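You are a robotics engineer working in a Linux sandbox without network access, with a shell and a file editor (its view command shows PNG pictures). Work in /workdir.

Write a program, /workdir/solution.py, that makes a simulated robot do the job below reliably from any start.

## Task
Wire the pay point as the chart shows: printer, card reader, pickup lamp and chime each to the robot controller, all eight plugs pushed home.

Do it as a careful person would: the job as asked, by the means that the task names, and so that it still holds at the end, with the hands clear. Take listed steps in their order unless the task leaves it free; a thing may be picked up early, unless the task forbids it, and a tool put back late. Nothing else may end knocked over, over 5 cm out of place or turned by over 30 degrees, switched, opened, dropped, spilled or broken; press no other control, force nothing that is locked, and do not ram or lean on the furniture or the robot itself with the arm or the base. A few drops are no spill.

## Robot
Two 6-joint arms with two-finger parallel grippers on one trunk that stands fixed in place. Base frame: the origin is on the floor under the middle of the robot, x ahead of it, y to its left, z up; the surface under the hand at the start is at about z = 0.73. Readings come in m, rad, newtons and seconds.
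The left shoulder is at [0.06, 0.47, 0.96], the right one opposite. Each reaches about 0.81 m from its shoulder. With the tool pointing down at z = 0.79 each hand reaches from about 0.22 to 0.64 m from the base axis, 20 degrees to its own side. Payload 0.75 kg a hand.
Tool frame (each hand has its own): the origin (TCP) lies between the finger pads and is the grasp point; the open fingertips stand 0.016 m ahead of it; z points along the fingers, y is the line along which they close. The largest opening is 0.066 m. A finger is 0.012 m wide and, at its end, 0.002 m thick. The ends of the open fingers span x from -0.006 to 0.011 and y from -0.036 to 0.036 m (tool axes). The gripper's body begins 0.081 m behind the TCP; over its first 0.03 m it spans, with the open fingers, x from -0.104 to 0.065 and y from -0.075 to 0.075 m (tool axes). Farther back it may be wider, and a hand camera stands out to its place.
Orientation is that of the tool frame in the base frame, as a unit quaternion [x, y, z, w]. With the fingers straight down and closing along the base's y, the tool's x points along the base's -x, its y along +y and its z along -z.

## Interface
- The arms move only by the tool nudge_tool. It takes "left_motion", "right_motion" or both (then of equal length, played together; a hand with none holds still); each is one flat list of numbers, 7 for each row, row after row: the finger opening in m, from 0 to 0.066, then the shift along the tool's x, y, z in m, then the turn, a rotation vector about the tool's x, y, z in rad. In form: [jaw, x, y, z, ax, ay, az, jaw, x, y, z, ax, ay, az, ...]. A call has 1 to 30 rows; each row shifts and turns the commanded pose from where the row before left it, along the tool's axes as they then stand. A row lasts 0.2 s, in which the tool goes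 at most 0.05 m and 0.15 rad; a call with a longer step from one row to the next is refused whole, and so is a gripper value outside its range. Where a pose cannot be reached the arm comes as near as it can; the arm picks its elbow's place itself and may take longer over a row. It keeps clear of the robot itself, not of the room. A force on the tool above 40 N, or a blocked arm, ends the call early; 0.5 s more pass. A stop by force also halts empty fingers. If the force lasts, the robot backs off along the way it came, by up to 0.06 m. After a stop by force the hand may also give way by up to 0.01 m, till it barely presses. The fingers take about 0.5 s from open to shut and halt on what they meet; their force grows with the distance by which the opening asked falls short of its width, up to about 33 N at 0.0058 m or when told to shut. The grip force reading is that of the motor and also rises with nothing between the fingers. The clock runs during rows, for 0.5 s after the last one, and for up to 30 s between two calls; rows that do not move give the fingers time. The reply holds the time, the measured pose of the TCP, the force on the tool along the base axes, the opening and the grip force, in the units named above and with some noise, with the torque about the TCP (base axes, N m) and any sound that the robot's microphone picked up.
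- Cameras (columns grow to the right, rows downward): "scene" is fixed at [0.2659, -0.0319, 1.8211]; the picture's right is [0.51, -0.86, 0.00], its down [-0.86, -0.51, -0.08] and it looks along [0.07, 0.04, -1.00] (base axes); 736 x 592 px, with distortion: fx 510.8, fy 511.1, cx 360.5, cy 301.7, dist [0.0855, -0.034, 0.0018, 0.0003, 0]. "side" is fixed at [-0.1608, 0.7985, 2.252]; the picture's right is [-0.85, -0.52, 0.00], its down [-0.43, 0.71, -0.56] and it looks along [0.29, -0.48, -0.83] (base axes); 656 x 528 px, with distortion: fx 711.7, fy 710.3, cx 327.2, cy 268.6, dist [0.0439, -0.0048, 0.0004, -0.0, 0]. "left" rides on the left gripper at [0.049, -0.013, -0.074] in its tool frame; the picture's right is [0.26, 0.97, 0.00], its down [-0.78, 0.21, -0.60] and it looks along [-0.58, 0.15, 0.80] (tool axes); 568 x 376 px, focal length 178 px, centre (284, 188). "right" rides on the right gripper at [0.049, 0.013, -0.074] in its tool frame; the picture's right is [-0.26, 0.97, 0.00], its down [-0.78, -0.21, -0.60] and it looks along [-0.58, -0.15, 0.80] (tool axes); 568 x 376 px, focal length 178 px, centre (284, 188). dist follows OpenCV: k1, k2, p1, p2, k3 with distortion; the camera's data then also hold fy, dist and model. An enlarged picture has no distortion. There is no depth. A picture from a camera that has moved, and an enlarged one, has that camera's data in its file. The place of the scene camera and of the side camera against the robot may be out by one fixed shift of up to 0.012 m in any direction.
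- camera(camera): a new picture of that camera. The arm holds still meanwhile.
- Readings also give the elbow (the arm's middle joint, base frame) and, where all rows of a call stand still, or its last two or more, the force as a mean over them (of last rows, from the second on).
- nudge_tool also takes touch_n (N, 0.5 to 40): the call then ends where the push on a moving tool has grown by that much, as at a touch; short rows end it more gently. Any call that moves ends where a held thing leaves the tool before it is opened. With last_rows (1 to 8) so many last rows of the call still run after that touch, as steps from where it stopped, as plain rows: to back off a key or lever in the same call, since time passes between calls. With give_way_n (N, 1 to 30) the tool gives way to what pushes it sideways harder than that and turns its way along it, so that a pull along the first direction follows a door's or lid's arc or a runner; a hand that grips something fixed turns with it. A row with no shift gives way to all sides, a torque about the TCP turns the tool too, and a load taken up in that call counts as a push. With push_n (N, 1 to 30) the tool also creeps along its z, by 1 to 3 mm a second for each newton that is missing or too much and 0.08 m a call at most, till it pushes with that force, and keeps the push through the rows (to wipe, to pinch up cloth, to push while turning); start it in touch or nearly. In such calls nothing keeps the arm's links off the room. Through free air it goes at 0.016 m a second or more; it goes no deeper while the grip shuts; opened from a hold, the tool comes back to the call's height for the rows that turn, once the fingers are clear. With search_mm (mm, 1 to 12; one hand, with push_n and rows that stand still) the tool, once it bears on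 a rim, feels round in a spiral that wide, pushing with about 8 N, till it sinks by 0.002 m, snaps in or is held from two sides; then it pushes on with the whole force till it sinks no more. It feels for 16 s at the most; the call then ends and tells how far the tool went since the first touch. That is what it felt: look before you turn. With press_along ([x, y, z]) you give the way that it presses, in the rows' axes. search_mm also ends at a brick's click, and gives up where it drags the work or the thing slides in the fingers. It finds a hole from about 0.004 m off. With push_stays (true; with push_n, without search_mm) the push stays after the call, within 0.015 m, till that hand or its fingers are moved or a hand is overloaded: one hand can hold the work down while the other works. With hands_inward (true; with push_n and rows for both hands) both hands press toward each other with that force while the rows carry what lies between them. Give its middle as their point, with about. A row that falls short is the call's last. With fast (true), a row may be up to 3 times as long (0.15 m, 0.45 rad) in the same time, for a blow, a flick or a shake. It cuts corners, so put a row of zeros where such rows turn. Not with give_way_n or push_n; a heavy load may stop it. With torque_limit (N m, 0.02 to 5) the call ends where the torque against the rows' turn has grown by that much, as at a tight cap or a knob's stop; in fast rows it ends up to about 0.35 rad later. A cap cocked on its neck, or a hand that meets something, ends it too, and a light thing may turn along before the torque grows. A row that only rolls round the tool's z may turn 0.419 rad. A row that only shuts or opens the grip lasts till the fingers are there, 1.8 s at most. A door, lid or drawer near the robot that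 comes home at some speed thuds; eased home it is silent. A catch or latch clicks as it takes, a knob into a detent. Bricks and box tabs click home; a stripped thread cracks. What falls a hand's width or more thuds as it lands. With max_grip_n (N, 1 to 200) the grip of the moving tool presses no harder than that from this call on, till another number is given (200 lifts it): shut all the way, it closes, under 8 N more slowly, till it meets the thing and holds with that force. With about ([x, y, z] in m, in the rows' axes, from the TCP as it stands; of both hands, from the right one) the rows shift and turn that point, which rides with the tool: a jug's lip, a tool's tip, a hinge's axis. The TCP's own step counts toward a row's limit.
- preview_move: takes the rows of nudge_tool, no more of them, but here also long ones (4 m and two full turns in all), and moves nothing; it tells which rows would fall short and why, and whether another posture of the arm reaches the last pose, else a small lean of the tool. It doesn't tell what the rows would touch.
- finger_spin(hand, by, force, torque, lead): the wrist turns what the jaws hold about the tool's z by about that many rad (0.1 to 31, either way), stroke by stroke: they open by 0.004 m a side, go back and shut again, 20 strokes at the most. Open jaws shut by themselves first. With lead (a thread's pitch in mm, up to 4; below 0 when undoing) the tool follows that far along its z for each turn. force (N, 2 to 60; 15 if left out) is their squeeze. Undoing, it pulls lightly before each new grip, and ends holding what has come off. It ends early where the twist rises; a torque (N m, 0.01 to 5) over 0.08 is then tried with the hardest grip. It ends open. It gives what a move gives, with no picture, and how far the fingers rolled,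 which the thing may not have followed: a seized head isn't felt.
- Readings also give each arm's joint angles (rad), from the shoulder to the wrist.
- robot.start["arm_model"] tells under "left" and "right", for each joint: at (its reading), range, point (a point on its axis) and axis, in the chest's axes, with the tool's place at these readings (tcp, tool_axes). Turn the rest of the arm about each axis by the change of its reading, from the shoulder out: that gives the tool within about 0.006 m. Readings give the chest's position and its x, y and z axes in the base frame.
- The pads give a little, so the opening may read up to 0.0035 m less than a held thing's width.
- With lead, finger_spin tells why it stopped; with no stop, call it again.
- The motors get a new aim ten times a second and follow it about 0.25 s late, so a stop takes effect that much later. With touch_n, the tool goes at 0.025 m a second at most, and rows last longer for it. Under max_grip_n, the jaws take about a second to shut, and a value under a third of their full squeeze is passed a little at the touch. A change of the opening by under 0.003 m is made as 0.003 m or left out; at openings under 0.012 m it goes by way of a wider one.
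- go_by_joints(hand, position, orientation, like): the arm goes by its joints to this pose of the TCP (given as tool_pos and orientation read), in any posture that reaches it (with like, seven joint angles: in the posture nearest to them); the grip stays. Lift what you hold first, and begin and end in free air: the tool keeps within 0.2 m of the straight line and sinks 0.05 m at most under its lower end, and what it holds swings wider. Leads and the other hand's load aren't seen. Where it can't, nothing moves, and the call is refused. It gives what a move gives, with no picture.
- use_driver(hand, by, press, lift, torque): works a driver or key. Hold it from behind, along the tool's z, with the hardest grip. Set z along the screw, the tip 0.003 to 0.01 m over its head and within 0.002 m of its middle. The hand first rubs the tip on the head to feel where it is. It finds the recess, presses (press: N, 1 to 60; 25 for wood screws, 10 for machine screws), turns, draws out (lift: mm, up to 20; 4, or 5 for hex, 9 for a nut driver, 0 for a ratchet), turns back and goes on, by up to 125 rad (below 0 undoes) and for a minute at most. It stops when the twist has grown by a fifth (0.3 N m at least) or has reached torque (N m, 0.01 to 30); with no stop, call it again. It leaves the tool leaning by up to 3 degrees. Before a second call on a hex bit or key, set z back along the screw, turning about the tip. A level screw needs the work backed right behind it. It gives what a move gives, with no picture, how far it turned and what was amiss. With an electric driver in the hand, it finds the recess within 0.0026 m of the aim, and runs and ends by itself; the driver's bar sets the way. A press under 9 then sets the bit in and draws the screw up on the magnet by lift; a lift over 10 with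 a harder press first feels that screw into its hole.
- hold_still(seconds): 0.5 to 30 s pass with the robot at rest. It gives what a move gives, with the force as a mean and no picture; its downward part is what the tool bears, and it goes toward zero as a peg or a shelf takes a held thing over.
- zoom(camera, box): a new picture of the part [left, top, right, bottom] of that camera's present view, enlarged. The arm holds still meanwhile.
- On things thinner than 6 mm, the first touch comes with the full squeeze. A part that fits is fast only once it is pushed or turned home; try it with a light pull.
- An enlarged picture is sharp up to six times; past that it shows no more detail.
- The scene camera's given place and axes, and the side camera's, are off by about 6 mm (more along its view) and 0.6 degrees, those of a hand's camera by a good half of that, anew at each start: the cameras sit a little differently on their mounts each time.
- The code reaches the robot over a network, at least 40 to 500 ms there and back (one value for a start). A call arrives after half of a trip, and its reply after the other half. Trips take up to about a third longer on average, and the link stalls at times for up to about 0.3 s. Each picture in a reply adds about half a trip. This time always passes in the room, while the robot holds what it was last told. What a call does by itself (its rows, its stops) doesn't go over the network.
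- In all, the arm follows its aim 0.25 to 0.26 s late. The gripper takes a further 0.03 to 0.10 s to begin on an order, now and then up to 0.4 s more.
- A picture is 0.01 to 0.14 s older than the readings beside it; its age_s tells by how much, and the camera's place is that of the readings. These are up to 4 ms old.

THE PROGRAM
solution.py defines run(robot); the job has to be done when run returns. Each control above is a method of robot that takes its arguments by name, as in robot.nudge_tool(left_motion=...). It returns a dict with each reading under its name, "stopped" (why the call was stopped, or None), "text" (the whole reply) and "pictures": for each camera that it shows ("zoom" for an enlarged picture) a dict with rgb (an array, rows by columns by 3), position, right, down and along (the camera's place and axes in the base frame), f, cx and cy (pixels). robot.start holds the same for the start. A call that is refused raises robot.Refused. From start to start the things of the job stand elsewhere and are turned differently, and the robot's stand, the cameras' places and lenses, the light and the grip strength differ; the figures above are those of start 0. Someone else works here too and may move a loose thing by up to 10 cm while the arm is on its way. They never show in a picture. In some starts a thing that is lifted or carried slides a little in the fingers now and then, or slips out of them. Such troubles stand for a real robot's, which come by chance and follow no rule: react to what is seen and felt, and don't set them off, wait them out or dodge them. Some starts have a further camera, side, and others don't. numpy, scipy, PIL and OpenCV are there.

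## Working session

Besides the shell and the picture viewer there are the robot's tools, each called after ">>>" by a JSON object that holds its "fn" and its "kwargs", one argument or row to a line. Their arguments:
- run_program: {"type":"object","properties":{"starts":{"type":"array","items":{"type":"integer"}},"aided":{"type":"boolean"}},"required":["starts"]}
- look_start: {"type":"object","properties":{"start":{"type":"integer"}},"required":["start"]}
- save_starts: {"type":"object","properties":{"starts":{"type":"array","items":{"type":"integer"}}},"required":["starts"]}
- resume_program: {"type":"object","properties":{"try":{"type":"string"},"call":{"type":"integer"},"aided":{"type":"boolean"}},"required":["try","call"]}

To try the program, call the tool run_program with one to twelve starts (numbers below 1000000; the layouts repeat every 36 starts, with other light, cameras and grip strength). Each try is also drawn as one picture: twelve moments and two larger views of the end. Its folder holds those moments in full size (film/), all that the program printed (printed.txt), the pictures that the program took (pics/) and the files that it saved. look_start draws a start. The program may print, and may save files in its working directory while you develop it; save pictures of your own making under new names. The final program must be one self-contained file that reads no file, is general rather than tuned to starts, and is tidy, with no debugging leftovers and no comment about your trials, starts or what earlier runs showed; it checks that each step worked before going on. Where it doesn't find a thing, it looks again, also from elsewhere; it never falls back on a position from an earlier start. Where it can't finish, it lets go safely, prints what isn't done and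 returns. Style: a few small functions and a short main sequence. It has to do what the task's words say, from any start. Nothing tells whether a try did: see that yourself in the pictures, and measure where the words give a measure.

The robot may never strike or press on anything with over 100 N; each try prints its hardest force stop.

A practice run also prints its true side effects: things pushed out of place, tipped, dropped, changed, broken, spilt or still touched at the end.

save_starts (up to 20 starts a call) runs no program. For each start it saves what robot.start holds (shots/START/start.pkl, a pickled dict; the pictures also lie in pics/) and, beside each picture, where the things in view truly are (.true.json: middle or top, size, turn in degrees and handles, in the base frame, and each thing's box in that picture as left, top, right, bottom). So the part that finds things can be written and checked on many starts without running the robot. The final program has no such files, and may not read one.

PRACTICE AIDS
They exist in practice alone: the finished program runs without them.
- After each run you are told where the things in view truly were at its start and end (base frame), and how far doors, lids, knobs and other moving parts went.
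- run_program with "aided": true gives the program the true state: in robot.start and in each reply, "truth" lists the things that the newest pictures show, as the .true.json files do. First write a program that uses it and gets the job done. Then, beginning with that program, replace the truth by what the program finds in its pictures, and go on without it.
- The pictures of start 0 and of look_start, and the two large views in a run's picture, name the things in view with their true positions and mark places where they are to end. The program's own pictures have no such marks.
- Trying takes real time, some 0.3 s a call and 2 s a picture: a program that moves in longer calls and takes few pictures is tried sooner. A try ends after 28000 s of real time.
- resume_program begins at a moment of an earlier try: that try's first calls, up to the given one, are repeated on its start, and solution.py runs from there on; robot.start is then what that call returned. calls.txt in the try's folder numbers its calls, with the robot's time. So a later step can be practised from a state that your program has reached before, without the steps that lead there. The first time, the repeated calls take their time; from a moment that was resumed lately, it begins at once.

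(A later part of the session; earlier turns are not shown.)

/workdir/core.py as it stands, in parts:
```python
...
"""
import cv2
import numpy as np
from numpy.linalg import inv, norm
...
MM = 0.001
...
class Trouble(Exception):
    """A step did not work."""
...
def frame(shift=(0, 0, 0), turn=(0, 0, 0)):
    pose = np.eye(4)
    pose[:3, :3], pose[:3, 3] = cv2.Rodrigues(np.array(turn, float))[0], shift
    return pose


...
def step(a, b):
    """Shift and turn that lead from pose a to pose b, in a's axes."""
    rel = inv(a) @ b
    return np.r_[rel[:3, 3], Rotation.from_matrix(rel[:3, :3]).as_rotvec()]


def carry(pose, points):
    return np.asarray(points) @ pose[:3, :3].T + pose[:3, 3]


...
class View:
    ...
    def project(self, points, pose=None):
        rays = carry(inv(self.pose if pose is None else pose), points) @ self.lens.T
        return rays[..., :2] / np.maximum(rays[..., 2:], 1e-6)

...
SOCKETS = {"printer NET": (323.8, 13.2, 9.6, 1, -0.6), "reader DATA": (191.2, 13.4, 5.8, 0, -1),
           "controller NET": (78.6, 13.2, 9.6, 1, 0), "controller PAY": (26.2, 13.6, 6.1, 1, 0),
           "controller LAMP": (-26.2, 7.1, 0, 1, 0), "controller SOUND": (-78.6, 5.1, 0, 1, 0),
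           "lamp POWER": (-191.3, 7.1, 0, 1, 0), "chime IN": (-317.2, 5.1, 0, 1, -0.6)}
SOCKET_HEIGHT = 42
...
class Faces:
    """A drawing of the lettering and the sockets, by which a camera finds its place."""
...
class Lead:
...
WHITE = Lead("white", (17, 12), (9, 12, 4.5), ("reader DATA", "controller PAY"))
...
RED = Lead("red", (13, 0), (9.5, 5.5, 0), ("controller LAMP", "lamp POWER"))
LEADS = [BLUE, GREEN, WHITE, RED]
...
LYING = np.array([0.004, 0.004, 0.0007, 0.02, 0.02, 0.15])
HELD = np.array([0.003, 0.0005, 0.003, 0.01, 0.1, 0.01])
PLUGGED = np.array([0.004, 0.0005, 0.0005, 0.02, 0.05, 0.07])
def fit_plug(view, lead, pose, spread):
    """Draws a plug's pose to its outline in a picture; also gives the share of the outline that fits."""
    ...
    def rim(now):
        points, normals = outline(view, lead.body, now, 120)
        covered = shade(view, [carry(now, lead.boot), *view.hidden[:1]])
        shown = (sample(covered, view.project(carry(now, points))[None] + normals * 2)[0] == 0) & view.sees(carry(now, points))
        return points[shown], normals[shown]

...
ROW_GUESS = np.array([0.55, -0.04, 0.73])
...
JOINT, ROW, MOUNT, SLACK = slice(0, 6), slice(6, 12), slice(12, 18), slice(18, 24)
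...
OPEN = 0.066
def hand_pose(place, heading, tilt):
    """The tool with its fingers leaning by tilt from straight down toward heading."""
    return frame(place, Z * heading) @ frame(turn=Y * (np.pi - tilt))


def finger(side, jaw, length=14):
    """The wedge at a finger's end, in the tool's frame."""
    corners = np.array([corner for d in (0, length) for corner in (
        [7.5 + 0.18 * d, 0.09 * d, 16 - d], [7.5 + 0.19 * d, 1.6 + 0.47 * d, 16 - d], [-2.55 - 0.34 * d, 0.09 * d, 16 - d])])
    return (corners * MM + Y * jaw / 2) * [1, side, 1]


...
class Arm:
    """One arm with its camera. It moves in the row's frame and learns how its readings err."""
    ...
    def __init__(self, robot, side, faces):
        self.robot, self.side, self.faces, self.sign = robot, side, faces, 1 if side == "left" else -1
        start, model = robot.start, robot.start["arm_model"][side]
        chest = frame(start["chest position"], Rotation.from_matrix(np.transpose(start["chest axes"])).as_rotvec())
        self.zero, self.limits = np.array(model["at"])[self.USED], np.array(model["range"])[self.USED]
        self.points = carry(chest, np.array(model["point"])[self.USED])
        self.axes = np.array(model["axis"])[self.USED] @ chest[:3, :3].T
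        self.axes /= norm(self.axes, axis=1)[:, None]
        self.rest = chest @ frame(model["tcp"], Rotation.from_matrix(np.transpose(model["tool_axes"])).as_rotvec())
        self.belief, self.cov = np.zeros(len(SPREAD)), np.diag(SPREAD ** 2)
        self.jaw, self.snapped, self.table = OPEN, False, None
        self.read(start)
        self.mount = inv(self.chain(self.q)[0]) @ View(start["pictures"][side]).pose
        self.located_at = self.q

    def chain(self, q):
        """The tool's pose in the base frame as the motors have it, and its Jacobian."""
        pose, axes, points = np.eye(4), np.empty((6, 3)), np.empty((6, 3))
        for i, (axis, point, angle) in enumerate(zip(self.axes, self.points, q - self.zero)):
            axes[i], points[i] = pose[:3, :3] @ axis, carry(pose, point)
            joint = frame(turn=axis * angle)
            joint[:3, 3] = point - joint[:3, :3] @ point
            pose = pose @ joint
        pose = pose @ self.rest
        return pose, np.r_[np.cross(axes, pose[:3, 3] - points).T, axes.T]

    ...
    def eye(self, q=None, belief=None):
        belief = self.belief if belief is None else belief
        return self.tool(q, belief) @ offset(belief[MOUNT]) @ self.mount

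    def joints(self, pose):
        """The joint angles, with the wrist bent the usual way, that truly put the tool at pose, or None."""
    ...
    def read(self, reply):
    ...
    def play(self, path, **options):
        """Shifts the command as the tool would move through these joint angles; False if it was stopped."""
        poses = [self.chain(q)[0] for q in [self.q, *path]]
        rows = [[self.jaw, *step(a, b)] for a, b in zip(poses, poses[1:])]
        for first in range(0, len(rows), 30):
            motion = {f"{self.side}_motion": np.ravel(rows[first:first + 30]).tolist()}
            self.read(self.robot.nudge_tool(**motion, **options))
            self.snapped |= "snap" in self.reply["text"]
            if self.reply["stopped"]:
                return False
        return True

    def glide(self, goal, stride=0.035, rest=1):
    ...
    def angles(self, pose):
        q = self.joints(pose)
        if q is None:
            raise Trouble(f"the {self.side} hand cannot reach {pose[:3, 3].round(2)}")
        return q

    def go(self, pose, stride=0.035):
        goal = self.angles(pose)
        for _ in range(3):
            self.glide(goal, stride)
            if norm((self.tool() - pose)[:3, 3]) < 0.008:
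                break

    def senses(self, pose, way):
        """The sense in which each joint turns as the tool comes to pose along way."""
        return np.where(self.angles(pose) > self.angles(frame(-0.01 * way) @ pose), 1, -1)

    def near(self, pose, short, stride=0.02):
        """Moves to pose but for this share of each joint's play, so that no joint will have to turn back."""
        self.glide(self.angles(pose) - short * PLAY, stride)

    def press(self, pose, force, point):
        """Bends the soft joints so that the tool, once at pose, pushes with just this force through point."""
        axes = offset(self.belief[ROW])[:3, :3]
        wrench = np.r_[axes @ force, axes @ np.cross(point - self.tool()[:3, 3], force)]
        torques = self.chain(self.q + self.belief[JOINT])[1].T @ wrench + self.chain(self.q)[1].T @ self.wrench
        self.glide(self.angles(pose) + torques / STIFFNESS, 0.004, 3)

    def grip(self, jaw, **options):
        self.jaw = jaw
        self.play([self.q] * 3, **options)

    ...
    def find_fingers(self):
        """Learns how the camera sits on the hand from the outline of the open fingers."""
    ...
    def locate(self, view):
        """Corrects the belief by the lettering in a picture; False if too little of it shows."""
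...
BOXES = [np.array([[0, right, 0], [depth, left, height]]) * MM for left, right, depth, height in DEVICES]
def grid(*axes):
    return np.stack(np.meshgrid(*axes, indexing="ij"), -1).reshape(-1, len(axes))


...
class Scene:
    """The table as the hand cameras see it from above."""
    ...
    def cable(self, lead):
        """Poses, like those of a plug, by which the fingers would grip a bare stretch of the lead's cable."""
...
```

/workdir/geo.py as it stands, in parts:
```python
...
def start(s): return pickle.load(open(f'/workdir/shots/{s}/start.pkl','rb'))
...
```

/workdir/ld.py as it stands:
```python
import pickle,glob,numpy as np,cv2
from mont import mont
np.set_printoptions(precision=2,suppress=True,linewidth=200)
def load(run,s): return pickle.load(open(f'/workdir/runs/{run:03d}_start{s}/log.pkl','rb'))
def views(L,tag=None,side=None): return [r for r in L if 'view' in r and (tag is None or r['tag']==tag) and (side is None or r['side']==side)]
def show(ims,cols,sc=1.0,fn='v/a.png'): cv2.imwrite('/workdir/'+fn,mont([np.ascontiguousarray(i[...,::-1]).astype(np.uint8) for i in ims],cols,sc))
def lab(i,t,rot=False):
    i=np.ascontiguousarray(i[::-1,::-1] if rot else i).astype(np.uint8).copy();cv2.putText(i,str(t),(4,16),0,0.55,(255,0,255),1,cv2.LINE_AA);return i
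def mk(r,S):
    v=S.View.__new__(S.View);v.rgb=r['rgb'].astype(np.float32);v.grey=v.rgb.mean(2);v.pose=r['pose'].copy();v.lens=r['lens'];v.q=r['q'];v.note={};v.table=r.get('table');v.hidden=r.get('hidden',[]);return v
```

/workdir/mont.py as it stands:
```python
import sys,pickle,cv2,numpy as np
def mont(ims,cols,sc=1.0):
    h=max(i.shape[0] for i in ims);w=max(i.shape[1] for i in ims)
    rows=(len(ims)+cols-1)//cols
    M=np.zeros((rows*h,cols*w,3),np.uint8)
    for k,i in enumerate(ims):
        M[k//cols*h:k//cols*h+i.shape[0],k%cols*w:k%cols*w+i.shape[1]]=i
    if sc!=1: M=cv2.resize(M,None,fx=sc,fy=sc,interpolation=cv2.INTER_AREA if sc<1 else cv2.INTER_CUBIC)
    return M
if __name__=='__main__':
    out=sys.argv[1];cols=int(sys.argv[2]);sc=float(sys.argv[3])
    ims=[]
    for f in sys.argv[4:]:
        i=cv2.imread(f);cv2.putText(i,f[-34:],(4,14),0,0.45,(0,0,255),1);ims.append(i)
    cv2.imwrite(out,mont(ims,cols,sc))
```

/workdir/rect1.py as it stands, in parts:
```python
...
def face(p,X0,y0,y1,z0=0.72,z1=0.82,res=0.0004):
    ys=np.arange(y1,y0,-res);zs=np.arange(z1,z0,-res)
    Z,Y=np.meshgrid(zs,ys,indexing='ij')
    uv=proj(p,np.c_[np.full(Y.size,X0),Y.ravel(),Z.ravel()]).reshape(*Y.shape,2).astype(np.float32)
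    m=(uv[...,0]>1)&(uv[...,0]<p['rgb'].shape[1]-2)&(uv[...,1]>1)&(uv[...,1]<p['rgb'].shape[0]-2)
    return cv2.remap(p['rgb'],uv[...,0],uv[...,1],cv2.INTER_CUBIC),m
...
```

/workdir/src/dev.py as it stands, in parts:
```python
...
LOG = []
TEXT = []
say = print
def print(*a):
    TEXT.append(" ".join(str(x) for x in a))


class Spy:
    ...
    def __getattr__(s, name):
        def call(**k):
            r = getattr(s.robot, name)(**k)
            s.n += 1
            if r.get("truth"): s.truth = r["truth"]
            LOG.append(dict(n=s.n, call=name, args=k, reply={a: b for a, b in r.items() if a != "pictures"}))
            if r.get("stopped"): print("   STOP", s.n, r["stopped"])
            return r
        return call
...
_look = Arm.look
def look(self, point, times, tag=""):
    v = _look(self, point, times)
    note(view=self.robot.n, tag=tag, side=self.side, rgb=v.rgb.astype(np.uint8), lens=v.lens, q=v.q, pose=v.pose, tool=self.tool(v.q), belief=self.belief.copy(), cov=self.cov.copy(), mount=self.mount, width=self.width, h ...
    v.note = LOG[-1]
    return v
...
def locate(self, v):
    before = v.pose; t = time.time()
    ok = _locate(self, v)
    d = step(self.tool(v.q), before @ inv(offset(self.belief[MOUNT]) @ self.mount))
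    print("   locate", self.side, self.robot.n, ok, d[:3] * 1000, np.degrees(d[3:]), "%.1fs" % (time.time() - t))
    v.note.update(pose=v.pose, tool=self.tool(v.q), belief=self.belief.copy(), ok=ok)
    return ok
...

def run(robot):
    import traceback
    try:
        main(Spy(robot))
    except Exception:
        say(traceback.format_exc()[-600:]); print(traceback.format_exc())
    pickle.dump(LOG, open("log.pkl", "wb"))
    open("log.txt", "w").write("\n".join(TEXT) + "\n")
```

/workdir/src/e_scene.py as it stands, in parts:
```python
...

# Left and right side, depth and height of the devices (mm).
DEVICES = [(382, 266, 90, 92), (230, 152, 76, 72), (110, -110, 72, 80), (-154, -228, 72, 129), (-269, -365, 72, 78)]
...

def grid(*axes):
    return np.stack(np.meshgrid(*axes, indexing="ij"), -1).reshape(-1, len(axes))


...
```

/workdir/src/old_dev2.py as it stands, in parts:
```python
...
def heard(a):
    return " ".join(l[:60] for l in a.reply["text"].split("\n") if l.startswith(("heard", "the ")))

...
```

```bash
cd /workdir && cat > src/f_handling.py <<'EOF'


# ---------------------------------------------------------------- handling a plug

# The corner of a finger that comes nearest the table, and how far behind a plug's shoulder it belongs.
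LOW, GRASP = np.array([7.5, 0, 16]) * MM, 0.019
SPARE = 0.018


def heading(pose):
    return np.arctan2(pose[1, 0], pose[0, 0])


def home(socket):
    """The pose of a plug that is home in this socket."""
    return frame(np.array([0, SOCKETS[socket][0], SOCKET_HEIGHT]) * MM)


def astride(lead, plug, tilt, above=0.0):
    """The tool with its fingers either side of a plug, or so far above that."""
    pose = hand_pose((0, 0, 0), heading(plug), tilt)
    pose[:3, 3] = carry(plug, -X * GRASP) + Z * (above + 0.0007 - lead.height / 2) - carry(pose, LOW)
    return pose


def sight(arm, lead, plug, spread):
    """Looks closely at a plug that is not in the hand; gives its pose and how well that fits."""
    arm.locate(arm.look([0, plug[1, 3], 0.03], 2))
    return fit_plug(arm.look(carry(plug, -X * 0.012), 3.5), lead, plug, spread)


def pinch(arm, pose):
    """Lowers the fingers the last bit of the way to pose and shuts them."""
    arm.near(frame(Z * 0.009) @ pose, 0)
    for _ in range(3):
        arm.near(pose, 0)
        if (arm.tool() - pose)[2, 3] < 0.001:
            break
    if (arm.tool() - pose)[2, 3] > 0.004:
        raise Trouble(f"something is under the {arm.side} fingers")
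    arm.grip(0)


def check_grip(arm, lead):
    if not -0.003 < arm.width - lead.width < -0.0002:
        raise Trouble(f"the fingers do not hold the {lead.colour} plug alone")


def take(arm, lead, plug, tilt, spread):
    """Grips a plug; gives its pose in the hand."""
    arm.jaw = lead.width + SPARE
    arm.go(frame(-X * 0.02) @ astride(lead, plug, tilt, 0.1))
    sense = arm.senses(astride(lead, plug, tilt), -Z)
    for above, short in ((0.05, 0.6), (0.02, 0.2)):
        arm.near(astride(lead, plug, tilt, above), short * sense)
        plug, quality = sight(arm, lead, plug, spread)
        if quality < 0.55:
            raise Trouble(f"the {lead.colour} plug is not where it was seen")
    pinch(arm, astride(lead, plug, tilt))
    check_grip(arm, lead)
    held = inv(arm.tool()) @ plug
    held[:3, :3], held[1, 3] = hand_pose((0, 0, 0), 0, tilt)[:3, :3].T, 0
    return held


def lift(arm, held):
    """Draws a gripped plug back, from under what may hang over its nose, and raises it."""
    back = -0.035 * (arm.tool() @ held)[:3, 0]
    arm.go(frame([min(back[0], 0), back[1], 0.008]) @ arm.tool(), 0.02)
    x, _, z = arm.tool()[:3, 3]
    arm.go(frame([min(-0.07 - x, 0), 0, 0.09 - z]) @ arm.tool(), 0.02)


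def lower(arm):
    """Brings the fingers straight down to the table."""
    for height in (0.012, 0.002):
        arm.near(frame(Z * min(height - carry(arm.tool(), LOW)[2], 0)) @ arm.tool(), 0)


def let_go(arm):
    arm.grip(min(max(arm.jaw, arm.width + SPARE), OPEN))
    arm.go(frame([-0.012, 0, 0.05]) @ arm.tool(), 0.02)


def give_up(arm):
    """Sets down what the fingers hold, clear of the devices, and takes the hand away."""
    with suppress(Trouble):
        if arm.jaw == 0 and arm.width > 0.002 and carry(arm.tool(), LOW)[2] > 0.015:
            arm.go(frame(X * min(-0.11 - arm.tool()[0, 3], 0)) @ arm.tool(), 0.02)
            lower(arm)
    with suppress(Trouble):
        let_go(arm)


def relay(arm, lead, plug, tilt, spot):
    """Lays a plug down at another spot."""
    lift(arm, take(arm, lead, plug, tilt, LYING))
    arm.go(astride(lead, spot, tilt, 0.06), 0.025)
    lower(arm)
    let_go(arm)


def tug(arm, pose, shift):
    """Grips a cable with the tool at pose and draws it over the table."""
    arm.jaw = 0.026
    arm.go(frame(Z * 0.1) @ pose)
    arm.locate(arm.look([0, pose[1, 3], 0.03], 2))
    arm.near(frame(Z * 0.03) @ pose, 0)
    pinch(arm, pose)
    if not 0.001 < arm.width < 0.009:
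        raise Trouble("the fingers do not hold the cable alone")
    arm.go(frame(Z * 0.012) @ pose, 0.02)
    arm.go(frame(shift + Z * 0.012) @ pose, 0.015)
    lower(arm)
    let_go(arm)


class Insertion:
    """A held plug on its way into a socket. Depths are those of its tip behind the device's face."""

    def __init__(self, arm, lead, held, socket):
        self.arm, self.lead, self.home = arm, lead, home(socket)
        self.held = self.first = held
        arm.heard.clear()

    def at(self, depth):
        return frame(X * (depth - self.lead.reach)) @ self.home @ inv(self.held)

    def tip(self):
        return carry(self.arm.tool() @ self.held, X * self.lead.reach) - self.home[:3, 3]

    def look(self):
        """Sees how the plug sits in the fingers now, and where the hand is."""
        arm, lead = self.arm, self.lead
        check_grip(arm, lead)
        view = arm.look(carry(arm.tool() @ self.held, [-0.004, 0, 0.002]), 3.6)
        tool, plug, quality = arm.tool(view.q), None, 0.5
        for times in (0.35, 1, 2.5):
            if quality < 0.85:
                fit = fit_plug(view, lead, tool @ self.held, HELD * times)
                plug, quality = fit if fit[1] > quality + 0.06 else (plug, quality)
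        if plug is None:
            raise Trouble(f"the {lead.colour} plug does not show well in the fingers")
        view.hidden += [carry(plug, lead.body), carry(plug, lead.tip)]
        arm.locate(view)
        self.held = inv(tool) @ plug
        slip = step(self.first, self.held)
        if abs(slip[4]) > 0.22 or not -0.006 < slip[0] < 0.009:
            raise Trouble(f"the {lead.colour} plug has slid in the fingers")

    def line_up(self):
        """Comes down over any cables to just before the socket."""
        arm = self.arm
        arm.go(frame(Z * 0.04) @ self.at(-0.055), 0.025)
        arm.locate(arm.look(self.home[:3, 3], 2))
        self.look()
        sense = arm.senses(self.at(0), X)
        arm.near(frame(Z * 0.005) @ self.at(-0.028), sense)
        arm.near(self.at(-0.02), 0.4 * sense)
        arm.near(self.at(-0.014), 0.2 * sense, 0.012)
        self.look()
        for depth in (-0.006, -0.002):
            arm.near(self.at(depth), 0, 0.012)

    def enter(self):
        """Puts the tip into the socket, feeling for it if the tip lands on the rim."""
        self.arm.near(self.at(0.0035), 0, 0.012)
        if self.tip()[0] < 0.0012:
            self.arm.play([self.arm.q] * 3, push_n=8, search_mm=3, press_along=self.held[:3, 0].tolist())
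            if "snap" not in self.arm.heard:
                self.look()
        return self.tip()[0] > 0.0012 and norm(self.tip()[1:]) < 0.003 or "snap" in self.arm.heard

    def lean(self, depth, force):
        self.arm.press(self.at(depth), X * force, self.home[:3, 3])

    def push_home(self):
        """Pushes straight along the plug, harder as it resists, till it snaps in; then lets go."""
        force = 4
        while "snap" not in self.arm.heard and force < 27 and self.tip()[0] < self.lead.reach + 0.003:
            depth = self.tip()[0]
            self.lean(depth + 0.001, force)
            force += 3 * (self.tip()[0] < depth + 0.0007)
        self.lean(self.tip()[0], 0)
        let_go(self.arm)


def plug_in(arm, lead, plug, tilt, socket):
    insertion = Insertion(arm, lead, take(arm, lead, plug, tilt, LYING), socket)
    lift(arm, insertion.held)
    insertion.look()
    for _ in range(3):
        insertion.line_up()
        if insertion.enter():
            return insertion.push_home()
        arm.go(frame(-X * 0.015) @ arm.tool(), 0.012)
    raise Trouble(f"the {lead.colour} plug does not find {socket}")


def push_again(arm, lead, plug, tilt, socket):
    Insertion(arm, lead, take(arm, lead, plug, tilt, PLUGGED), socket).push_home()


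def inspect(arm, lead, socket):
    """The pose of the plug that is in this socket, or None."""
    arm.jaw = OPEN
    for back, tilt in ((0.025, 0.2), (0.035, 0.5)):
        arm.go(frame(-X * back) @ astride(lead, home(socket), tilt, 0.05))
        plug, quality = sight(arm, lead, frame(-X * 0.002) @ home(socket), PLUGGED)
        if quality > 0.65:
            return plug
    return None
EOF
cat > src/g_plan.py <<'EOF'


# ---------------------------------------------------------------- what to do next

CHART = np.array([[0.1, -0.4, 0], [0.3, 0.4, 0.3]])
TILTS = np.radians([22, 30, 38])
# The longest way that a cable spans with some slack to spare.
SPAN = 0.29


def hand_points(jaw):
    """Points on the fingers and on the front of the gripper's body."""
    cuts = np.array([finger(side, jaw, length)[3:] for side in (-1, 1) for length in (0, 7, 15, 25, 40, 60, 80, 97)])
    body = grid(np.linspace(-104, 65, 6), np.linspace(-75, 75, 5), [-81]) * MM
    return np.r_[cuts.reshape(-1, 3), (cuts + np.roll(cuts, 1, axis=1)).reshape(-1, 3) / 2, body]


def tail(plug):
    return carry(plug, -X * 0.042)


def course(a, b):
    """Points along the way that a cable is likely to take between two plugs."""
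    bow = max(0.02, 0.6 * (SPAN + 0.07 - norm(tail(a) - tail(b))))
    t = np.linspace(0, 1, 30)[:, None]
    knots = tail(a), tail(a) - bow * a[:3, 0], tail(b) - bow * b[:3, 0], tail(b)
    return sum(share * t ** i * (1 - t) ** (3 - i) * knot for i, (share, knot) in enumerate(zip((1, 3, 3, 1), knots)))


class Wiring:
    """What is plugged in so far, and the choice of the next step."""

    def __init__(self, arms):
        self.arms, self.scene = arms, None
        self.plugged, self.tries, self.dice = {}, Counter(), np.random.default_rng(0)

    def missing(self):
        return [socket for socket in SOCKETS if socket not in self.plugged or self.plugged[socket][0, 3] < -0.003]

    def use(self, arm):
        """Gets the other arm out of this one's way."""
        for other in self.arms:
            if other is not arm and (other.tool()[1, 3] - other.middle) * other.sign < 0.36:
                other.go(lookout(other, 0.4))
        return arm

    def survey(self):
        """Looks over the whole table, each time from slightly different places."""
        views = []
        for arm in sorted(self.arms, key=lambda arm: abs(arm.tool()[1, 3] - arm.middle)):
            self.use(arm).jaw = OPEN
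            for side in (0.13, 0.4):
                arm.go(frame(self.dice.uniform(-0.025, 0.025, 3)) @ lookout(arm, side))
                views.append(arm.look([-0.12, arm.middle + 0.88 * side * arm.sign, 0], 1.9))
                arm.locate(views[-1])
        self.scene = Scene(views)

    def check(self, lead, socket):
        arm = max(self.arms, key=lambda arm: (home(socket)[1, 3] - arm.middle) * arm.sign)
        plug = inspect(self.use(arm), lead, socket)
        self.plugged.pop(socket, None)
        if plug is not None:
            self.plugged[socket] = plug

    def check_all(self, leads=LEADS):
        pairs = [(lead, socket) for lead in leads for socket in lead.sockets if socket in self.plugged]
        for lead, socket in sorted(pairs, key=lambda pair: SOCKETS[pair[1]]):
            self.check(lead, socket)

    def strain(self, arm, lead, plug, tilt):
        """How ill it suits an arm to hold a plug so; infinite if it cannot, or would hit something."""
        pose = astride(lead, plug, tilt)
        points = carry(pose, hand_points(lead.width + SPARE))
        plugs = [other[:3, 3] + [[-0.045, -0.008, -0.008], [0, 0.008, 0.008]]
                 for other in self.plugged.values() if norm((other - plug)[:3, 3]) > 0.02]
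        if any(((points > low - 0.004) & (points < high + 0.004)).all(1).any() for low, high in BOXES + [CHART] + plugs):
            return np.inf
        q = arm.joints(pose)
        return np.inf if q is None or q[2] < 0.45 else max(0.9 - q[2], 0) + 2 * max(0.35 - q[4], 0) + 0.3 * tilt

    def easiest(self, lead, plugs, arms=None, tilts=TILTS):
        """The least strain, with its arm and tilt, of taking a plug at the first pose and holding it at the last."""
        weights = [0.3] * (len(plugs) - 1) + [1]
        return min(((sum(weight * self.strain(arm, lead, plug, tilt) for weight, plug in zip(weights, plugs)), arm, tilt)
                    for arm in arms or self.arms for tilt in tilts), key=lambda way: way[0])

    def upset(self, lead, plug, goal, partner):
        """How much bringing a plug to goal would loop the cable, drag the partner and cover other plugs."""
        looped = (tail(plug) - tail(partner))[1] * (tail(goal) - tail(partner))[1] < 0
        way = course(goal, partner)
        others = [carry(other, -X * 0.015) for each in LEADS if each is not lead for other in self.scene.plugs[each]]
        covers = sum(norm((way - other)[:, :2], axis=1).min() < 0.035 for other in others)
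        return 0.4 * looped + 1.5 * max(norm(tail(goal) - tail(partner)) - SPAN, 0) + 0.3 * covers

    def options(self, lead):
        """The steps that would get a lead on: cost, name and action."""
        free = [socket for socket in lead.sockets if socket not in self.plugged]
        plugs = sorted(self.scene.plugs[lead][:len(free)], key=lambda plug: -tail(plug)[1])
        fixed = [self.plugged[socket] for socket in lead.sockets if socket in self.plugged]
        for socket in set(lead.sockets) & set(self.plugged) & set(self.missing()):
            yield -1, ("push", socket), partial(self.connect, push_again, lead, self.plugged[socket], socket)
        if len(plugs) < len(free):
            yield 2 if fixed or not plugs else 0, ("fetch", lead.colour), partial(self.draw_out, lead, None, plugs + fixed, fixed)
            free.sort(key=lambda socket: sum(abs(home(socket) - plug)[1, 3] for plug in plugs))
        for plug, socket in zip(plugs, free):
            partners = [other for other in plugs + fixed if other is not plug]
            cost = 0.1 * (lead in (WHITE, RED)) + 1.2 * (not partners)
            stuck, covered = self.easiest(lead, [plug])[0] == np.inf, self.scene.covered(lead, plug)
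            yield (0 if stuck else 1 if covered else 1.8), ("free", socket), partial(self.draw_out, lead, plug, partners, fixed)
            if not stuck:
                cost += 1.6 * covered
                direct, best = (self.easiest(lead, poses)[0] for poses in ([plug, home(socket)], [home(socket)]))
                upset = sum(self.upset(lead, plug, home(socket), partner) for partner in partners)
                if direct < best + 0.4 or self.tries["move", socket] > 1 and direct < np.inf:
                    yield cost + upset, ("plug", socket), partial(self.connect, plug_in, lead, plug, socket)
                else:
                    yield cost + upset, ("move", socket), partial(self.hand_over, lead, plug, socket, fixed)

    def connect(self, action, lead, plug, socket):
        _, arm, tilt = self.easiest(lead, [plug, home(socket)])
        action(self.use(arm), lead, plug, tilt, socket)
        self.check(lead, socket)

    def hand_over(self, lead, plug, socket, fixed):
        """Lays a plug where the arm that reaches its socket can take it."""
        _, taker, tilt = self.easiest(lead, [home(socket)])
        ideal, ways = np.array([-0.13, home(socket)[1, 3], lead.height / 2]), []
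        for shift in grid([-0.07, -0.035, 0, 0.035], np.arange(-0.09, 0.1, 0.03), [0]):
            spot = frame(ideal + shift)
            strain, arm, lean = self.easiest(lead, [plug, spot], [arm for arm in self.arms if arm is not taker] if 0 else None)
            cost = strain + self.strain(taker, lead, spot, tilt) + 3 * norm(shift) + self.scene.covered(lead, spot, -50, 15)
            ways.append((cost + 2 * any(norm(tail(spot) - tail(end)) > SPAN for end in fixed), arm, lean, spot))
        cost, arm, lean, spot = min(ways, key=lambda way: way[0])
        if cost == np.inf:
            raise Trouble(f"there is no place to hand the {lead.colour} plug over")
        relay(self.use(arm), lead, plug, lean, spot)

    def draw_out(self, lead, plug, partners, fixed):
        """Draws a plug that is hidden (None), covered or hard to get at into the open by its cable."""
        def remoteness(spot):
            if plug is None:
                return -sum(norm(spot[:3, 3] - tail(partner)) for partner in partners)
            return norm(spot[:3, 3] - tail(plug))

        for spot in sorted(self.scene.cable(lead), key=remoteness)[:150:3]:
            if self.scene.covered(lead, spot) or self.easiest(lead, [spot], tilts=(0.1, 0.35))[0] == np.inf:
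                continue
            end = frame([spot[0, 3] + 0.09, *spot[1:3, 3]]) if plug is None else plug
            ways = []
            for shift in grid([0, -0.04, -0.08, -0.12], [-0.06, 0, 0.06], [0]):
                midway, moved, after = frame(shift / 2) @ spot, frame(shift) @ spot, frame(shift) @ end
                strain, arm, tilt = self.easiest(lead, [spot, moved], tilts=(0.1, 0.35))
                taut = any(norm(tail(after) - tail(partner)) > max(SPAN, norm(tail(end) - tail(partner))) for partner in fixed)
                if shift.any() and strain < np.inf and not taut and moved[0, 3] > -0.28:
                    cost = (sum(self.scene.covered(lead, pose) for pose in (midway, moved)) + 1.5 * self.scene.covered(lead, after, -35, 10)
                            + min(self.easiest(lead, [after])[0], 2) + 5 * abs(after[0, 3] + 0.11) + 0.3 * self.dice.random())
                    ways.append((cost, arm, tilt, shift))
            if ways:
                _, arm, tilt, shift = min(ways, key=lambda way: way[0])
                return tug(self.use(arm), astride(lead, spot, tilt), shift)
        raise Trouble(f"there is no free stretch of the {lead.colour} cable")

    def advance(self):
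        """Looks over the table and takes the best next step."""
        self.survey()
        self.check_all([lead for lead in LEADS
                        if len(self.scene.plugs[lead]) + sum(socket in self.plugged for socket in lead.sockets) > 2])
        steps = [option for lead in LEADS for option in self.options(lead)]
        if steps:
            _, name, action = min(steps, key=lambda option: option[0] + 0.7 * self.tries[option[1]])
            self.tries[name] += 1
            action()


def lookout(arm, side):
    """A pose high over the table, so far to the arm's side of the robot's middle."""
    return hand_pose([-0.2, arm.middle + side * arm.sign, 0.35], -0.25 * arm.sign, 0.03)


def calibrate(arm):
    """Learns how the camera sits on the hand and where the devices are."""
    for x, y in ((-0.22, 0.25), (-0.26, 0.15), (-0.2, 0.35)):
        arm.go(hand_pose([x, y * arm.sign, 0.16], 0, 0))
        if arm.find_fingers():
            break
    seen = 0
    for x, y, z in ((-0.17, 0.25, 0.17), (-0.14, 0.1, 0.12), (-0.17, 0.18, 0.14), (-0.2, 0.3, 0.15), (-0.2, 0.1, 0.15)):
        arm.go(hand_pose([x, y * arm.sign, z], 0, 0.65))
        seen += arm.locate(arm.look([0, y * arm.sign, 0.035], 2))
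        if seen == 2:
            return
    raise Trouble(f"the {arm.side} camera does not find the devices")


def run(robot):
    faces = Faces()
    wiring = Wiring([Arm(robot, side, faces) for side in ("left", "right")])
    try:
        for arm in wiring.arms:
            calibrate(wiring.use(arm))
    except Trouble as trouble:
        return print(f"Nothing is wired: {trouble}.")
    for _ in range(45):
        try:
            wiring.advance()
            if not wiring.missing():
                wiring.check_all()
        except Trouble as trouble:
            print(f"Starting over with this step: {trouble}.")
            for arm in wiring.arms:
                if arm.tool()[2, 3] < 0.2:
                    give_up(arm)
        if not wiring.missing():
            break
    for arm in wiring.arms:
        with suppress(Trouble):
            wiring.use(arm)
    print(f"Not plugged in: {', '.join(wiring.missing())}." if wiring.missing() else "All eight plugs are home.")
EOF
python - <<'EOF'
p='/workdir/src/g_plan.py';s=open(p).read()
s=s.replace("self.easiest(lead, [plug, spot], [arm for arm in self.arms if arm is not taker] if 0 else None)","self.easiest(lead, [plug, spot])").replace("def easiest(self, lead, plugs, arms=None, tilts=TILTS):","def easiest(self, lead, plugs, tilts=TILTS):").replace("for arm in arms or self.arms for tilt","for arm in self.arms for tilt")
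open(p,'w').write(s)
p='/workdir/src/a_geometry.py';s=open(p).read()
s=s.replace("import cv2\n","from collections import Counter\nfrom contextlib import suppress\nfrom functools import partial\n\nimport cv2\n")
open(p,'w').write(s)
p='/workdir/src/d_arm.py';s=open(p).read()
s=s.replace("self.jaw, self.snapped, self.table = OPEN, False, None","self.jaw, self.heard, self.table = OPEN, set(), None")
s=s.replace('''            self.read(self.robot.nudge_tool(**motion, **options))
            self.snapped |= "snap" in self.reply["text"]
''','''            try:
                self.read(self.robot.nudge_tool(**motion, **options))
            except self.robot.Refused as refusal:
                raise Trouble(f"a move was refused: {refusal}")
            self.heard.update(sound for sound in ("snap", "pop") if sound in self.reply["text"])
''')
s=s.replace('''    def go(self, pose, stride=0.035):
        goal = self.angles(pose)
        for _ in range(3):
''','''    def go(self, pose, stride=0.035):
        """Moves through free air to about pose, or nearer the shoulder if that is out of reach."""
        for _ in range(10):
            goal = self.joints(pose)
            if goal is not None and goal[2] > 0.35:
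                break
            pose = frame([-0.007, 0.007 * self.sign, 0]) @ pose
        goal = self.angles(pose)
        for _ in range(3):
''')
s=s.replace('''    def chain(self, q):''','''    @property
    def middle(self):
        """Where the robot's middle is along the row."""
        return -ROW_GUESS[1] - self.belief[ROW][1]

    def chain(self, q):''')
open(p,'w').write(s)
EOF
cat > build.sh <<'EOF'
#!/bin/bash
# build.sh [dev|expN.py]: core.py is the final program; with an argument, solution.py gets the logging too
cd /workdir/src; cat a_geometry.py b_lettering.py c_plugs.py d_arm.py e_scene.py f_handling.py g_plan.py > ../core.py
if [ -z "$1" ]; then cp ../core.py ../solution.py; elif [ "$1" = dev ]; then cat ../core.py dev.py dev2.py > ../solution.py; else cat ../core.py dev.py dev2.py $1 > ../solution.py; fi
EOF
python - <<'EOF'
p='/workdir/src/dev.py';s=open(p).read()
s=s.replace("def run(robot):","main = run\ndef run(robot):")
s=s.replace('''            if r.get("stopped"): print("   STOP", s.n, r["stopped"])
''','''            if r.get("stopped"): print("   STOP", s.n, r["stopped"][:110])
            h = [l for l in r["text"].split("\\n") if l.startswith("heard")]
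            if h: print("   HEARD", s.n, name, h)
''')
s=s.replace("rgb=v.rgb.astype(np.uint8)","jpg=cv2.imencode('.png', v.rgb.astype(np.uint8))[1]")
s=s.replace('''    pickle.dump(LOG''','''    say(*[t for t in TEXT if t.startswith(("All eight", "Not plugged", "Nothing"))], sum(t.startswith("=====") for t in TEXT), "steps", sum(t.startswith("Starting") for t in TEXT), "troubles")
    pickle.dump(LOG''')
s=s.replace("belief=self.belief.copy(), ok=ok)","belief=self.belief.copy(), ok=ok)").replace('def look(self, point, times, tag=""):','def look(self, point, times, tag=""):\n    tag = "survey" if times == 1.9 else tag')
open(p,'w').write(s)
p='/workdir/ld.py';s=open(p).read()
s=s.replace("def load(run,s): return pickle.load(open(f'/workdir/runs/{run:03d}_start{s}/log.pkl','rb'))","""class Rec(dict):
    def __missing__(s,k):
        if k=='rgb': return cv2.imdecode(s['jpg'],1)
        raise KeyError(k)
def load(run,s): return [Rec(r) for r in pickle.load(open(f'/workdir/runs/{run:03d}_start{s}/log.pkl','rb'))]""")
open(p,'w').write(s)
EOF
cat > src/dev2.py <<'EOF'


def wrap(obj, name, after=None, before=None):
    f = getattr(obj, name) if obj else globals()[name]
    def g(*a, **k):
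        if before: before(*a, **k)
        r = f(*a, **k)
        if after: after(r, *a, **k)
        return r
    if obj: setattr(obj, name, g)
    else: globals()[name] = g

def P(p): return "None" if p is None else "(%d %d %d)" % (p[0, 3] * 1000, p[1, 3] * 1000, np.degrees(heading(p)))

def state(i, tag):
    a = i.arm
    print("  %s n%d tip" % (tag, a.robot.n), i.tip() * 1000, "rot", step(i.home, a.tool() @ i.held)[3:].round(3) * 1000, "F", a.wrench[:3], "w %.1f" % (a.width * 1000), "slip", (step(i.first, i.held) * 1000)[[0, 2, 4]].round(1))

def _fit(r, view, lead, pose, spread):
    n = getattr(view, "note", None)
    if n is not None:
        n.setdefault("fits", []).append((lead.colour, pose, spread, r[0], float(r[1])))
        if view.lens[0, 0] > 500: print("   fit", n.get("view"), lead.colour, "%.2f" % r[1], (step(pose, r[0]) * 1000).round(1))
wrap(None, "fit_plug", _fit)
wrap(None, "pinch", lambda r, a, pose: print("  pinched n%d" % a.robot.n, "miss", (a.tool() - pose)[:3, 3] * 1000, "w %.1f" % (a.width * 1000), "grip", a.reply[a.side + "_grip_force"]))
wrap(Insertion, "line_up", lambda r, i: state(i, "lined"))
wrap(Insertion, "enter", lambda r, i: state(i, "entered %s" % r))
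wrap(Insertion, "lean", lambda r, i, d, f: state(i, "lean %d" % f))
wrap(Insertion, "look", lambda r, i: state(i, "looked"))
T = lambda a: "n%d t%d %s" % (a.robot.n, a.reply["time_s"], a.side)
for _n in ("plug_in", "push_again"):
    wrap(None, _n, before=lambda a, lead, plug, tilt, s, _n=_n: print("=====", _n, T(a), lead.colour, P(plug), s, "tilt %d" % np.degrees(tilt), "q", a.joints(astride(lead, home(s), tilt))))
wrap(None, "relay", before=lambda a, lead, plug, tilt, s: print("===== relay", T(a), lead.colour, P(plug), P(s), "tilt %d" % np.degrees(tilt)))
wrap(None, "tug", before=lambda a, pose, shift: print("===== tug", T(a), P(pose), shift))
wrap(Wiring, "draw_out", before=lambda w, lead, plug, *a: print("DRAW", lead.colour, P(plug)))
wrap(None, "inspect", lambda r, a, lead, s: print("  INSPECT n%d" % a.robot.n, s, None if r is None else (step(home(s), r) * 1000).round(1)))
wrap(Wiring, "survey", lambda r, w: print("SURVEY n%d" % w.arms[0].robot.n, " ".join(l.colour[0] + ":" + "".join(P(p) + "C" * w.scene.covered(l, p) for p in w.scene.plugs[l]) for l in LEADS)))
wrap(None, "calibrate", lambda r, a: print("CAL", a.side, "row", (ROW_GUESS + a.belief[ROW][:3]) * 1000, "mount", a.belief[MOUNT][:3] * 1000))
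EOF
./build.sh dev; cat > t12.py <<'EOF'
# offline planner check on the surveys of run 12
from ld import *
import core as S,sys,time,geo
from core import *
F=Faces()
def P(p): return "None" if p is None else "(%d %d %d)" % (p[0, 3] * 1000, p[1, 3] * 1000, np.degrees(heading(p)))
S.plug_in=lambda a,l,p,t,s: print('      plug_in',a.side,P(p),s,int(np.degrees(t)))
S.relay=lambda a,l,p,t,s: print('      relay',a.side,P(p),P(s),int(np.degrees(t)))
S.tug=lambda a,p,s: print('      tug',a.side,P(p),s)
Wiring.use=lambda w,a:a;Wiring.check=lambda *a:None
for s in map(int,sys.argv[1].split(',')):
    class R_: start=geo.start(s)
    R=views(load(12,s),'survey');V=[mk(r,S) for r in R];arms=[]
    for k in (0,2):
        r=R[k];a=Arm(R_,r['side'],F);a.belief,a.cov,a.mount=r['belief'].copy(),r['cov'].copy(),r['mount'];a.located_at=r['q']+1
        for v in V[k:k+2]: v.pose=a.eye(v.q);a.locate(v)
        arms.append(a)
    w=Wiring(arms);w.scene=Scene(V);t=time.time()
    O=sorted([o for l in LEADS for o in w.options(l)],key=lambda o:o[0])
    print(s,'row y %.3f'%-arms[0].middle,'%.1fs'%(time.time()-t),*['%s %s %.2f;'%(o[1][0],o[1][1].split()[-1],o[0]) for o in O if o[0]<1.79 or o[1][0]!='free'])
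    for o in O:
        if o[1][0] in('move','fetch') or o[1][0]=='free' and o[0]<1.5:
            t=time.time();print('   ',o[1],end='')
            try:o[2]()
            except Trouble as e: print(e)
            if time.time()-t>3: print('        %.1fs'%(time.time()-t))
EOF
python t12.py 3,7,16,20,21,22,27,32
```

```text
3 row y -0.051 0.9s move NET 0.00; plug SOUND 0.00; plug IN 0.00; fetch red 0.00; free POWER 0.00; plug NET 0.04; plug DATA 0.80; move PAY 0.89;
    ('move', 'controller NET')      relay right (-36 15 10) (-130 78 0) 22
    ('fetch', 'red')      tug right (-96 -246 -130) [-0.12 -0.06  0.  ]
    ('free', 'lamp POWER')      tug right (-63 -394 170) [-0.12  0.06  0.  ]
    ('move', 'controller PAY')      relay left (-91 268 8) (-130 26 0) 22
7 row y -0.050 0.7s move IN 0.15; move NET 0.30; plug SOUND 0.30; plug NET 0.43; plug DATA 0.50; plug POWER 0.50; plug LAMP 0.84; move PAY 0.84;
    ('move', 'chime IN')      relay right (-49 -97 0) (-165 -227 0) 29
    ('move', 'controller NET')      relay right (-40 -47 0) (-130 18 0) 22
    ('move', 'controller PAY')      relay left (-204 234 -34) (-130 26 0) 38
16 row y -0.051 0.5s move NET 0.00; free PAY 0.00; free LAMP 0.00; plug IN 0.30; plug POWER 0.40; plug DATA 0.80; free NET 1.00; free SOUND 1.00; plug SOUND 1.60; plug NET 1.63;
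    ('move', 'controller NET')      relay right (-75 39 18) (-130 78 0) 22
    ('free', 'controller PAY')      tug left (-33 230 -150) [-0.12  0.06  0.  ]
    ('free', 'controller LAMP')      tug right (-27 -88 130) [-0.08  0.    0.  ]
    ('free', 'printer NET')      tug left (-180 179 -170) [ 0.   -0.06  0.  ]
    ('free', 'controller SOUND')      tug right (-147 -49 180) [-0.08  0.    0.  ]
20 row y -0.048 0.7s move SOUND 0.00; plug POWER 0.10; plug NET 0.30; plug NET 0.32; plug IN 0.46; plug LAMP 0.46; plug DATA 0.80; move PAY 0.87;
    ('move', 'controller SOUND')      relay left (-62 67 -9) (-200 -18 0) 22
    ('move', 'controller PAY')      relay left (-87 260 14) (-165 -3 0) 22
21 row y -0.048 0.8s free DATA 0.00; free LAMP 0.00; move PAY 0.25; plug SOUND 0.30; plug POWER 0.40; move IN 0.63; plug NET 0.78; free NET 1.00; move NET 1.60;
    ('free', 'reader DATA')      tug left (-30 421 150) [-0.08  0.06  0.  ]
    ('free', 'controller LAMP')      tug right (-138 -99 -140) [-0.08  0.    0.  ]
    ('move', 'controller PAY')      relay left (-44 243 -24) (-130 26 0) 22
    ('move', 'chime IN')      relay right (-61 -170 22) (-130 -287 0) 38
    ('free', 'controller NET')      tug right (-174 -64 170) [-0.04  0.06  0.  ]
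    ('move', 'controller NET')      relay right (-127 -73 -9) (-130 78 0) 22
22 row y 0.046 1.0s plug NET 0.00; plug DATA 0.10; plug PAY 0.10; plug POWER 0.10; move LAMP 0.10; plug IN 0.23; plug NET 0.30; free SOUND 1.00; move SOUND 2.00;
    ('move', 'controller LAMP')      relay right (-76 -138 -10) (-130 -26 0) 22
    ('free', 'controller SOUND')      tug left (-219 92 -170) [ 0.   -0.06  0.  ]
    ('move', 'controller SOUND')      relay left (-166 107 17) (-130 -78 0) 22
27 row y -0.003 0.9s plug DATA 0.10; plug IN 0.30; move NET 0.40; plug PAY 0.40; plug POWER 0.40; plug SOUND 0.60; plug NET 0.80; free LAMP 1.00; plug LAMP 2.05;
    ('move', 'controller NET')      relay right (-19 -93 8) (-130 48 0) 29
    ('free', 'controller LAMP')      tug right (-141 -142 160) [-0.04  0.    0.  ]
32 row y -0.049 1.0s plug NET 0.19; plug LAMP 0.26; plug SOUND 0.30; plug IN 0.32; move NET 0.40; plug DATA 0.50; move PAY 0.54; plug POWER 0.80;
    ('move', 'controller NET')      relay right (-92 -94 -17) (-130 78 0) 22
    ('move', 'controller PAY')      relay left (-133 236 -23) (-130 26 0) 22
```

```bash
cd /workdir && cat > t13.py <<'EOF'
from ld import *
import core as S
from core import *
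ims=[]
B=[np.array([[0,-228,0],[72,-154,72]])*MM,np.array([[12,-215,72],[60,-167,129]])*MM]
for run,s in ((12,3),(12,22),(11,0)):
  R=[r for r in views(load(run,s),side='right') if r.get('ok') and r['lens'][0,0]<400]
  for r in R[:2]:
    v=mk(r,S);i=r['rgb'].copy()
    for b in B+BOXES[4:]:
        c=grid(*b.T)
        for a in range(8):
            for k in (1,2,4):
                if not a&k: cv2.line(i,*[tuple(v.project(c[j]).clip(-999,999).round().astype(int).tolist()) for j in (a,a|k)],(255,0,255),1)
    ims.append(lab(i,s,1))
show(ims,3,0.9)
EOF
python t13.py
```

```text
(no output)
```

View /workdir/v/a.png

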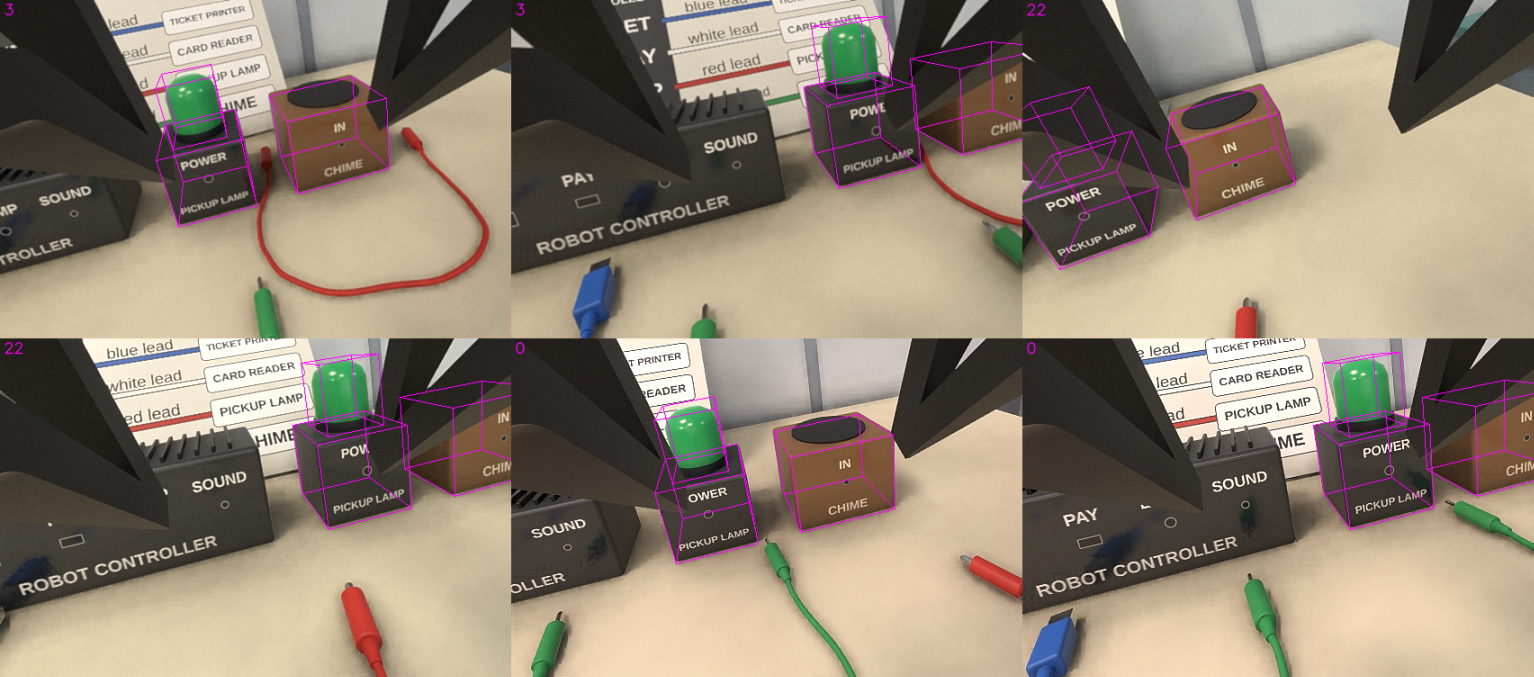

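```bash
cd /workdir && python - <<'EOF'
p='src/e_scene.py';s=open(p).read()
a=s.index('# Left and right side');b=s.index('def grid')
s=s[:a]+'''# Opposite corners of printer, reader, controller, lamp, the lamp's dome and chime.
BOXES = MM * np.array([[(0, 266, 0), (90, 382, 92)], [(0, 152, 0), (76, 230, 72)], [(0, -110, 0), (72, 110, 80)],
                       [(0, -228, 0), (72, -154, 73)], [(11, -216, 73), (61, -166, 129)], [(0, -365, 0), (72, -269, 78)]])


'''+s[b:]
open(p,'w').write(s)
p='src/g_plan.py';s=open(p).read()
s=s.replace("TILTS = np.radians([22, 30, 38])","TILTS = np.radians([22, 26, 32, 38])").replace("in BOXES + [CHART] + plugs)","in [*BOXES, CHART, *plugs])")
s=s.replace("direct < best + 0.4 or","direct < best + 0.5 or").replace('yield cost + upset, ("move"','yield cost + upset + 0.1, ("move"')
open(p,'w').write(s)
EOF
./build.sh dev; python t12.py 3,7,21,22 | grep row
```

```text
3 row y -0.051 1.2s plug SOUND 0.00; plug IN 0.00; fetch red 0.00; free POWER 0.00; plug NET 0.04; move NET 0.10; plug DATA 0.80; move PAY 0.99;
7 row y -0.050 1.4s plug IN 0.15; plug SOUND 0.30; move NET 0.40; plug NET 0.43; plug DATA 0.50; plug POWER 0.50; plug LAMP 0.84; move PAY 0.94;
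21 row y -0.048 1.1s free DATA 0.00; free LAMP 0.00; plug SOUND 0.30; move PAY 0.35; plug POWER 0.40; plug IN 0.63; plug NET 0.78; free NET 1.00; move NET 1.70;
22 row y 0.046 1.4s plug NET 0.00; plug DATA 0.10; plug PAY 0.10; plug POWER 0.10; move LAMP 0.20; plug IN 0.23; plug NET 0.30; free SOUND 1.00; move SOUND 2.10;
```

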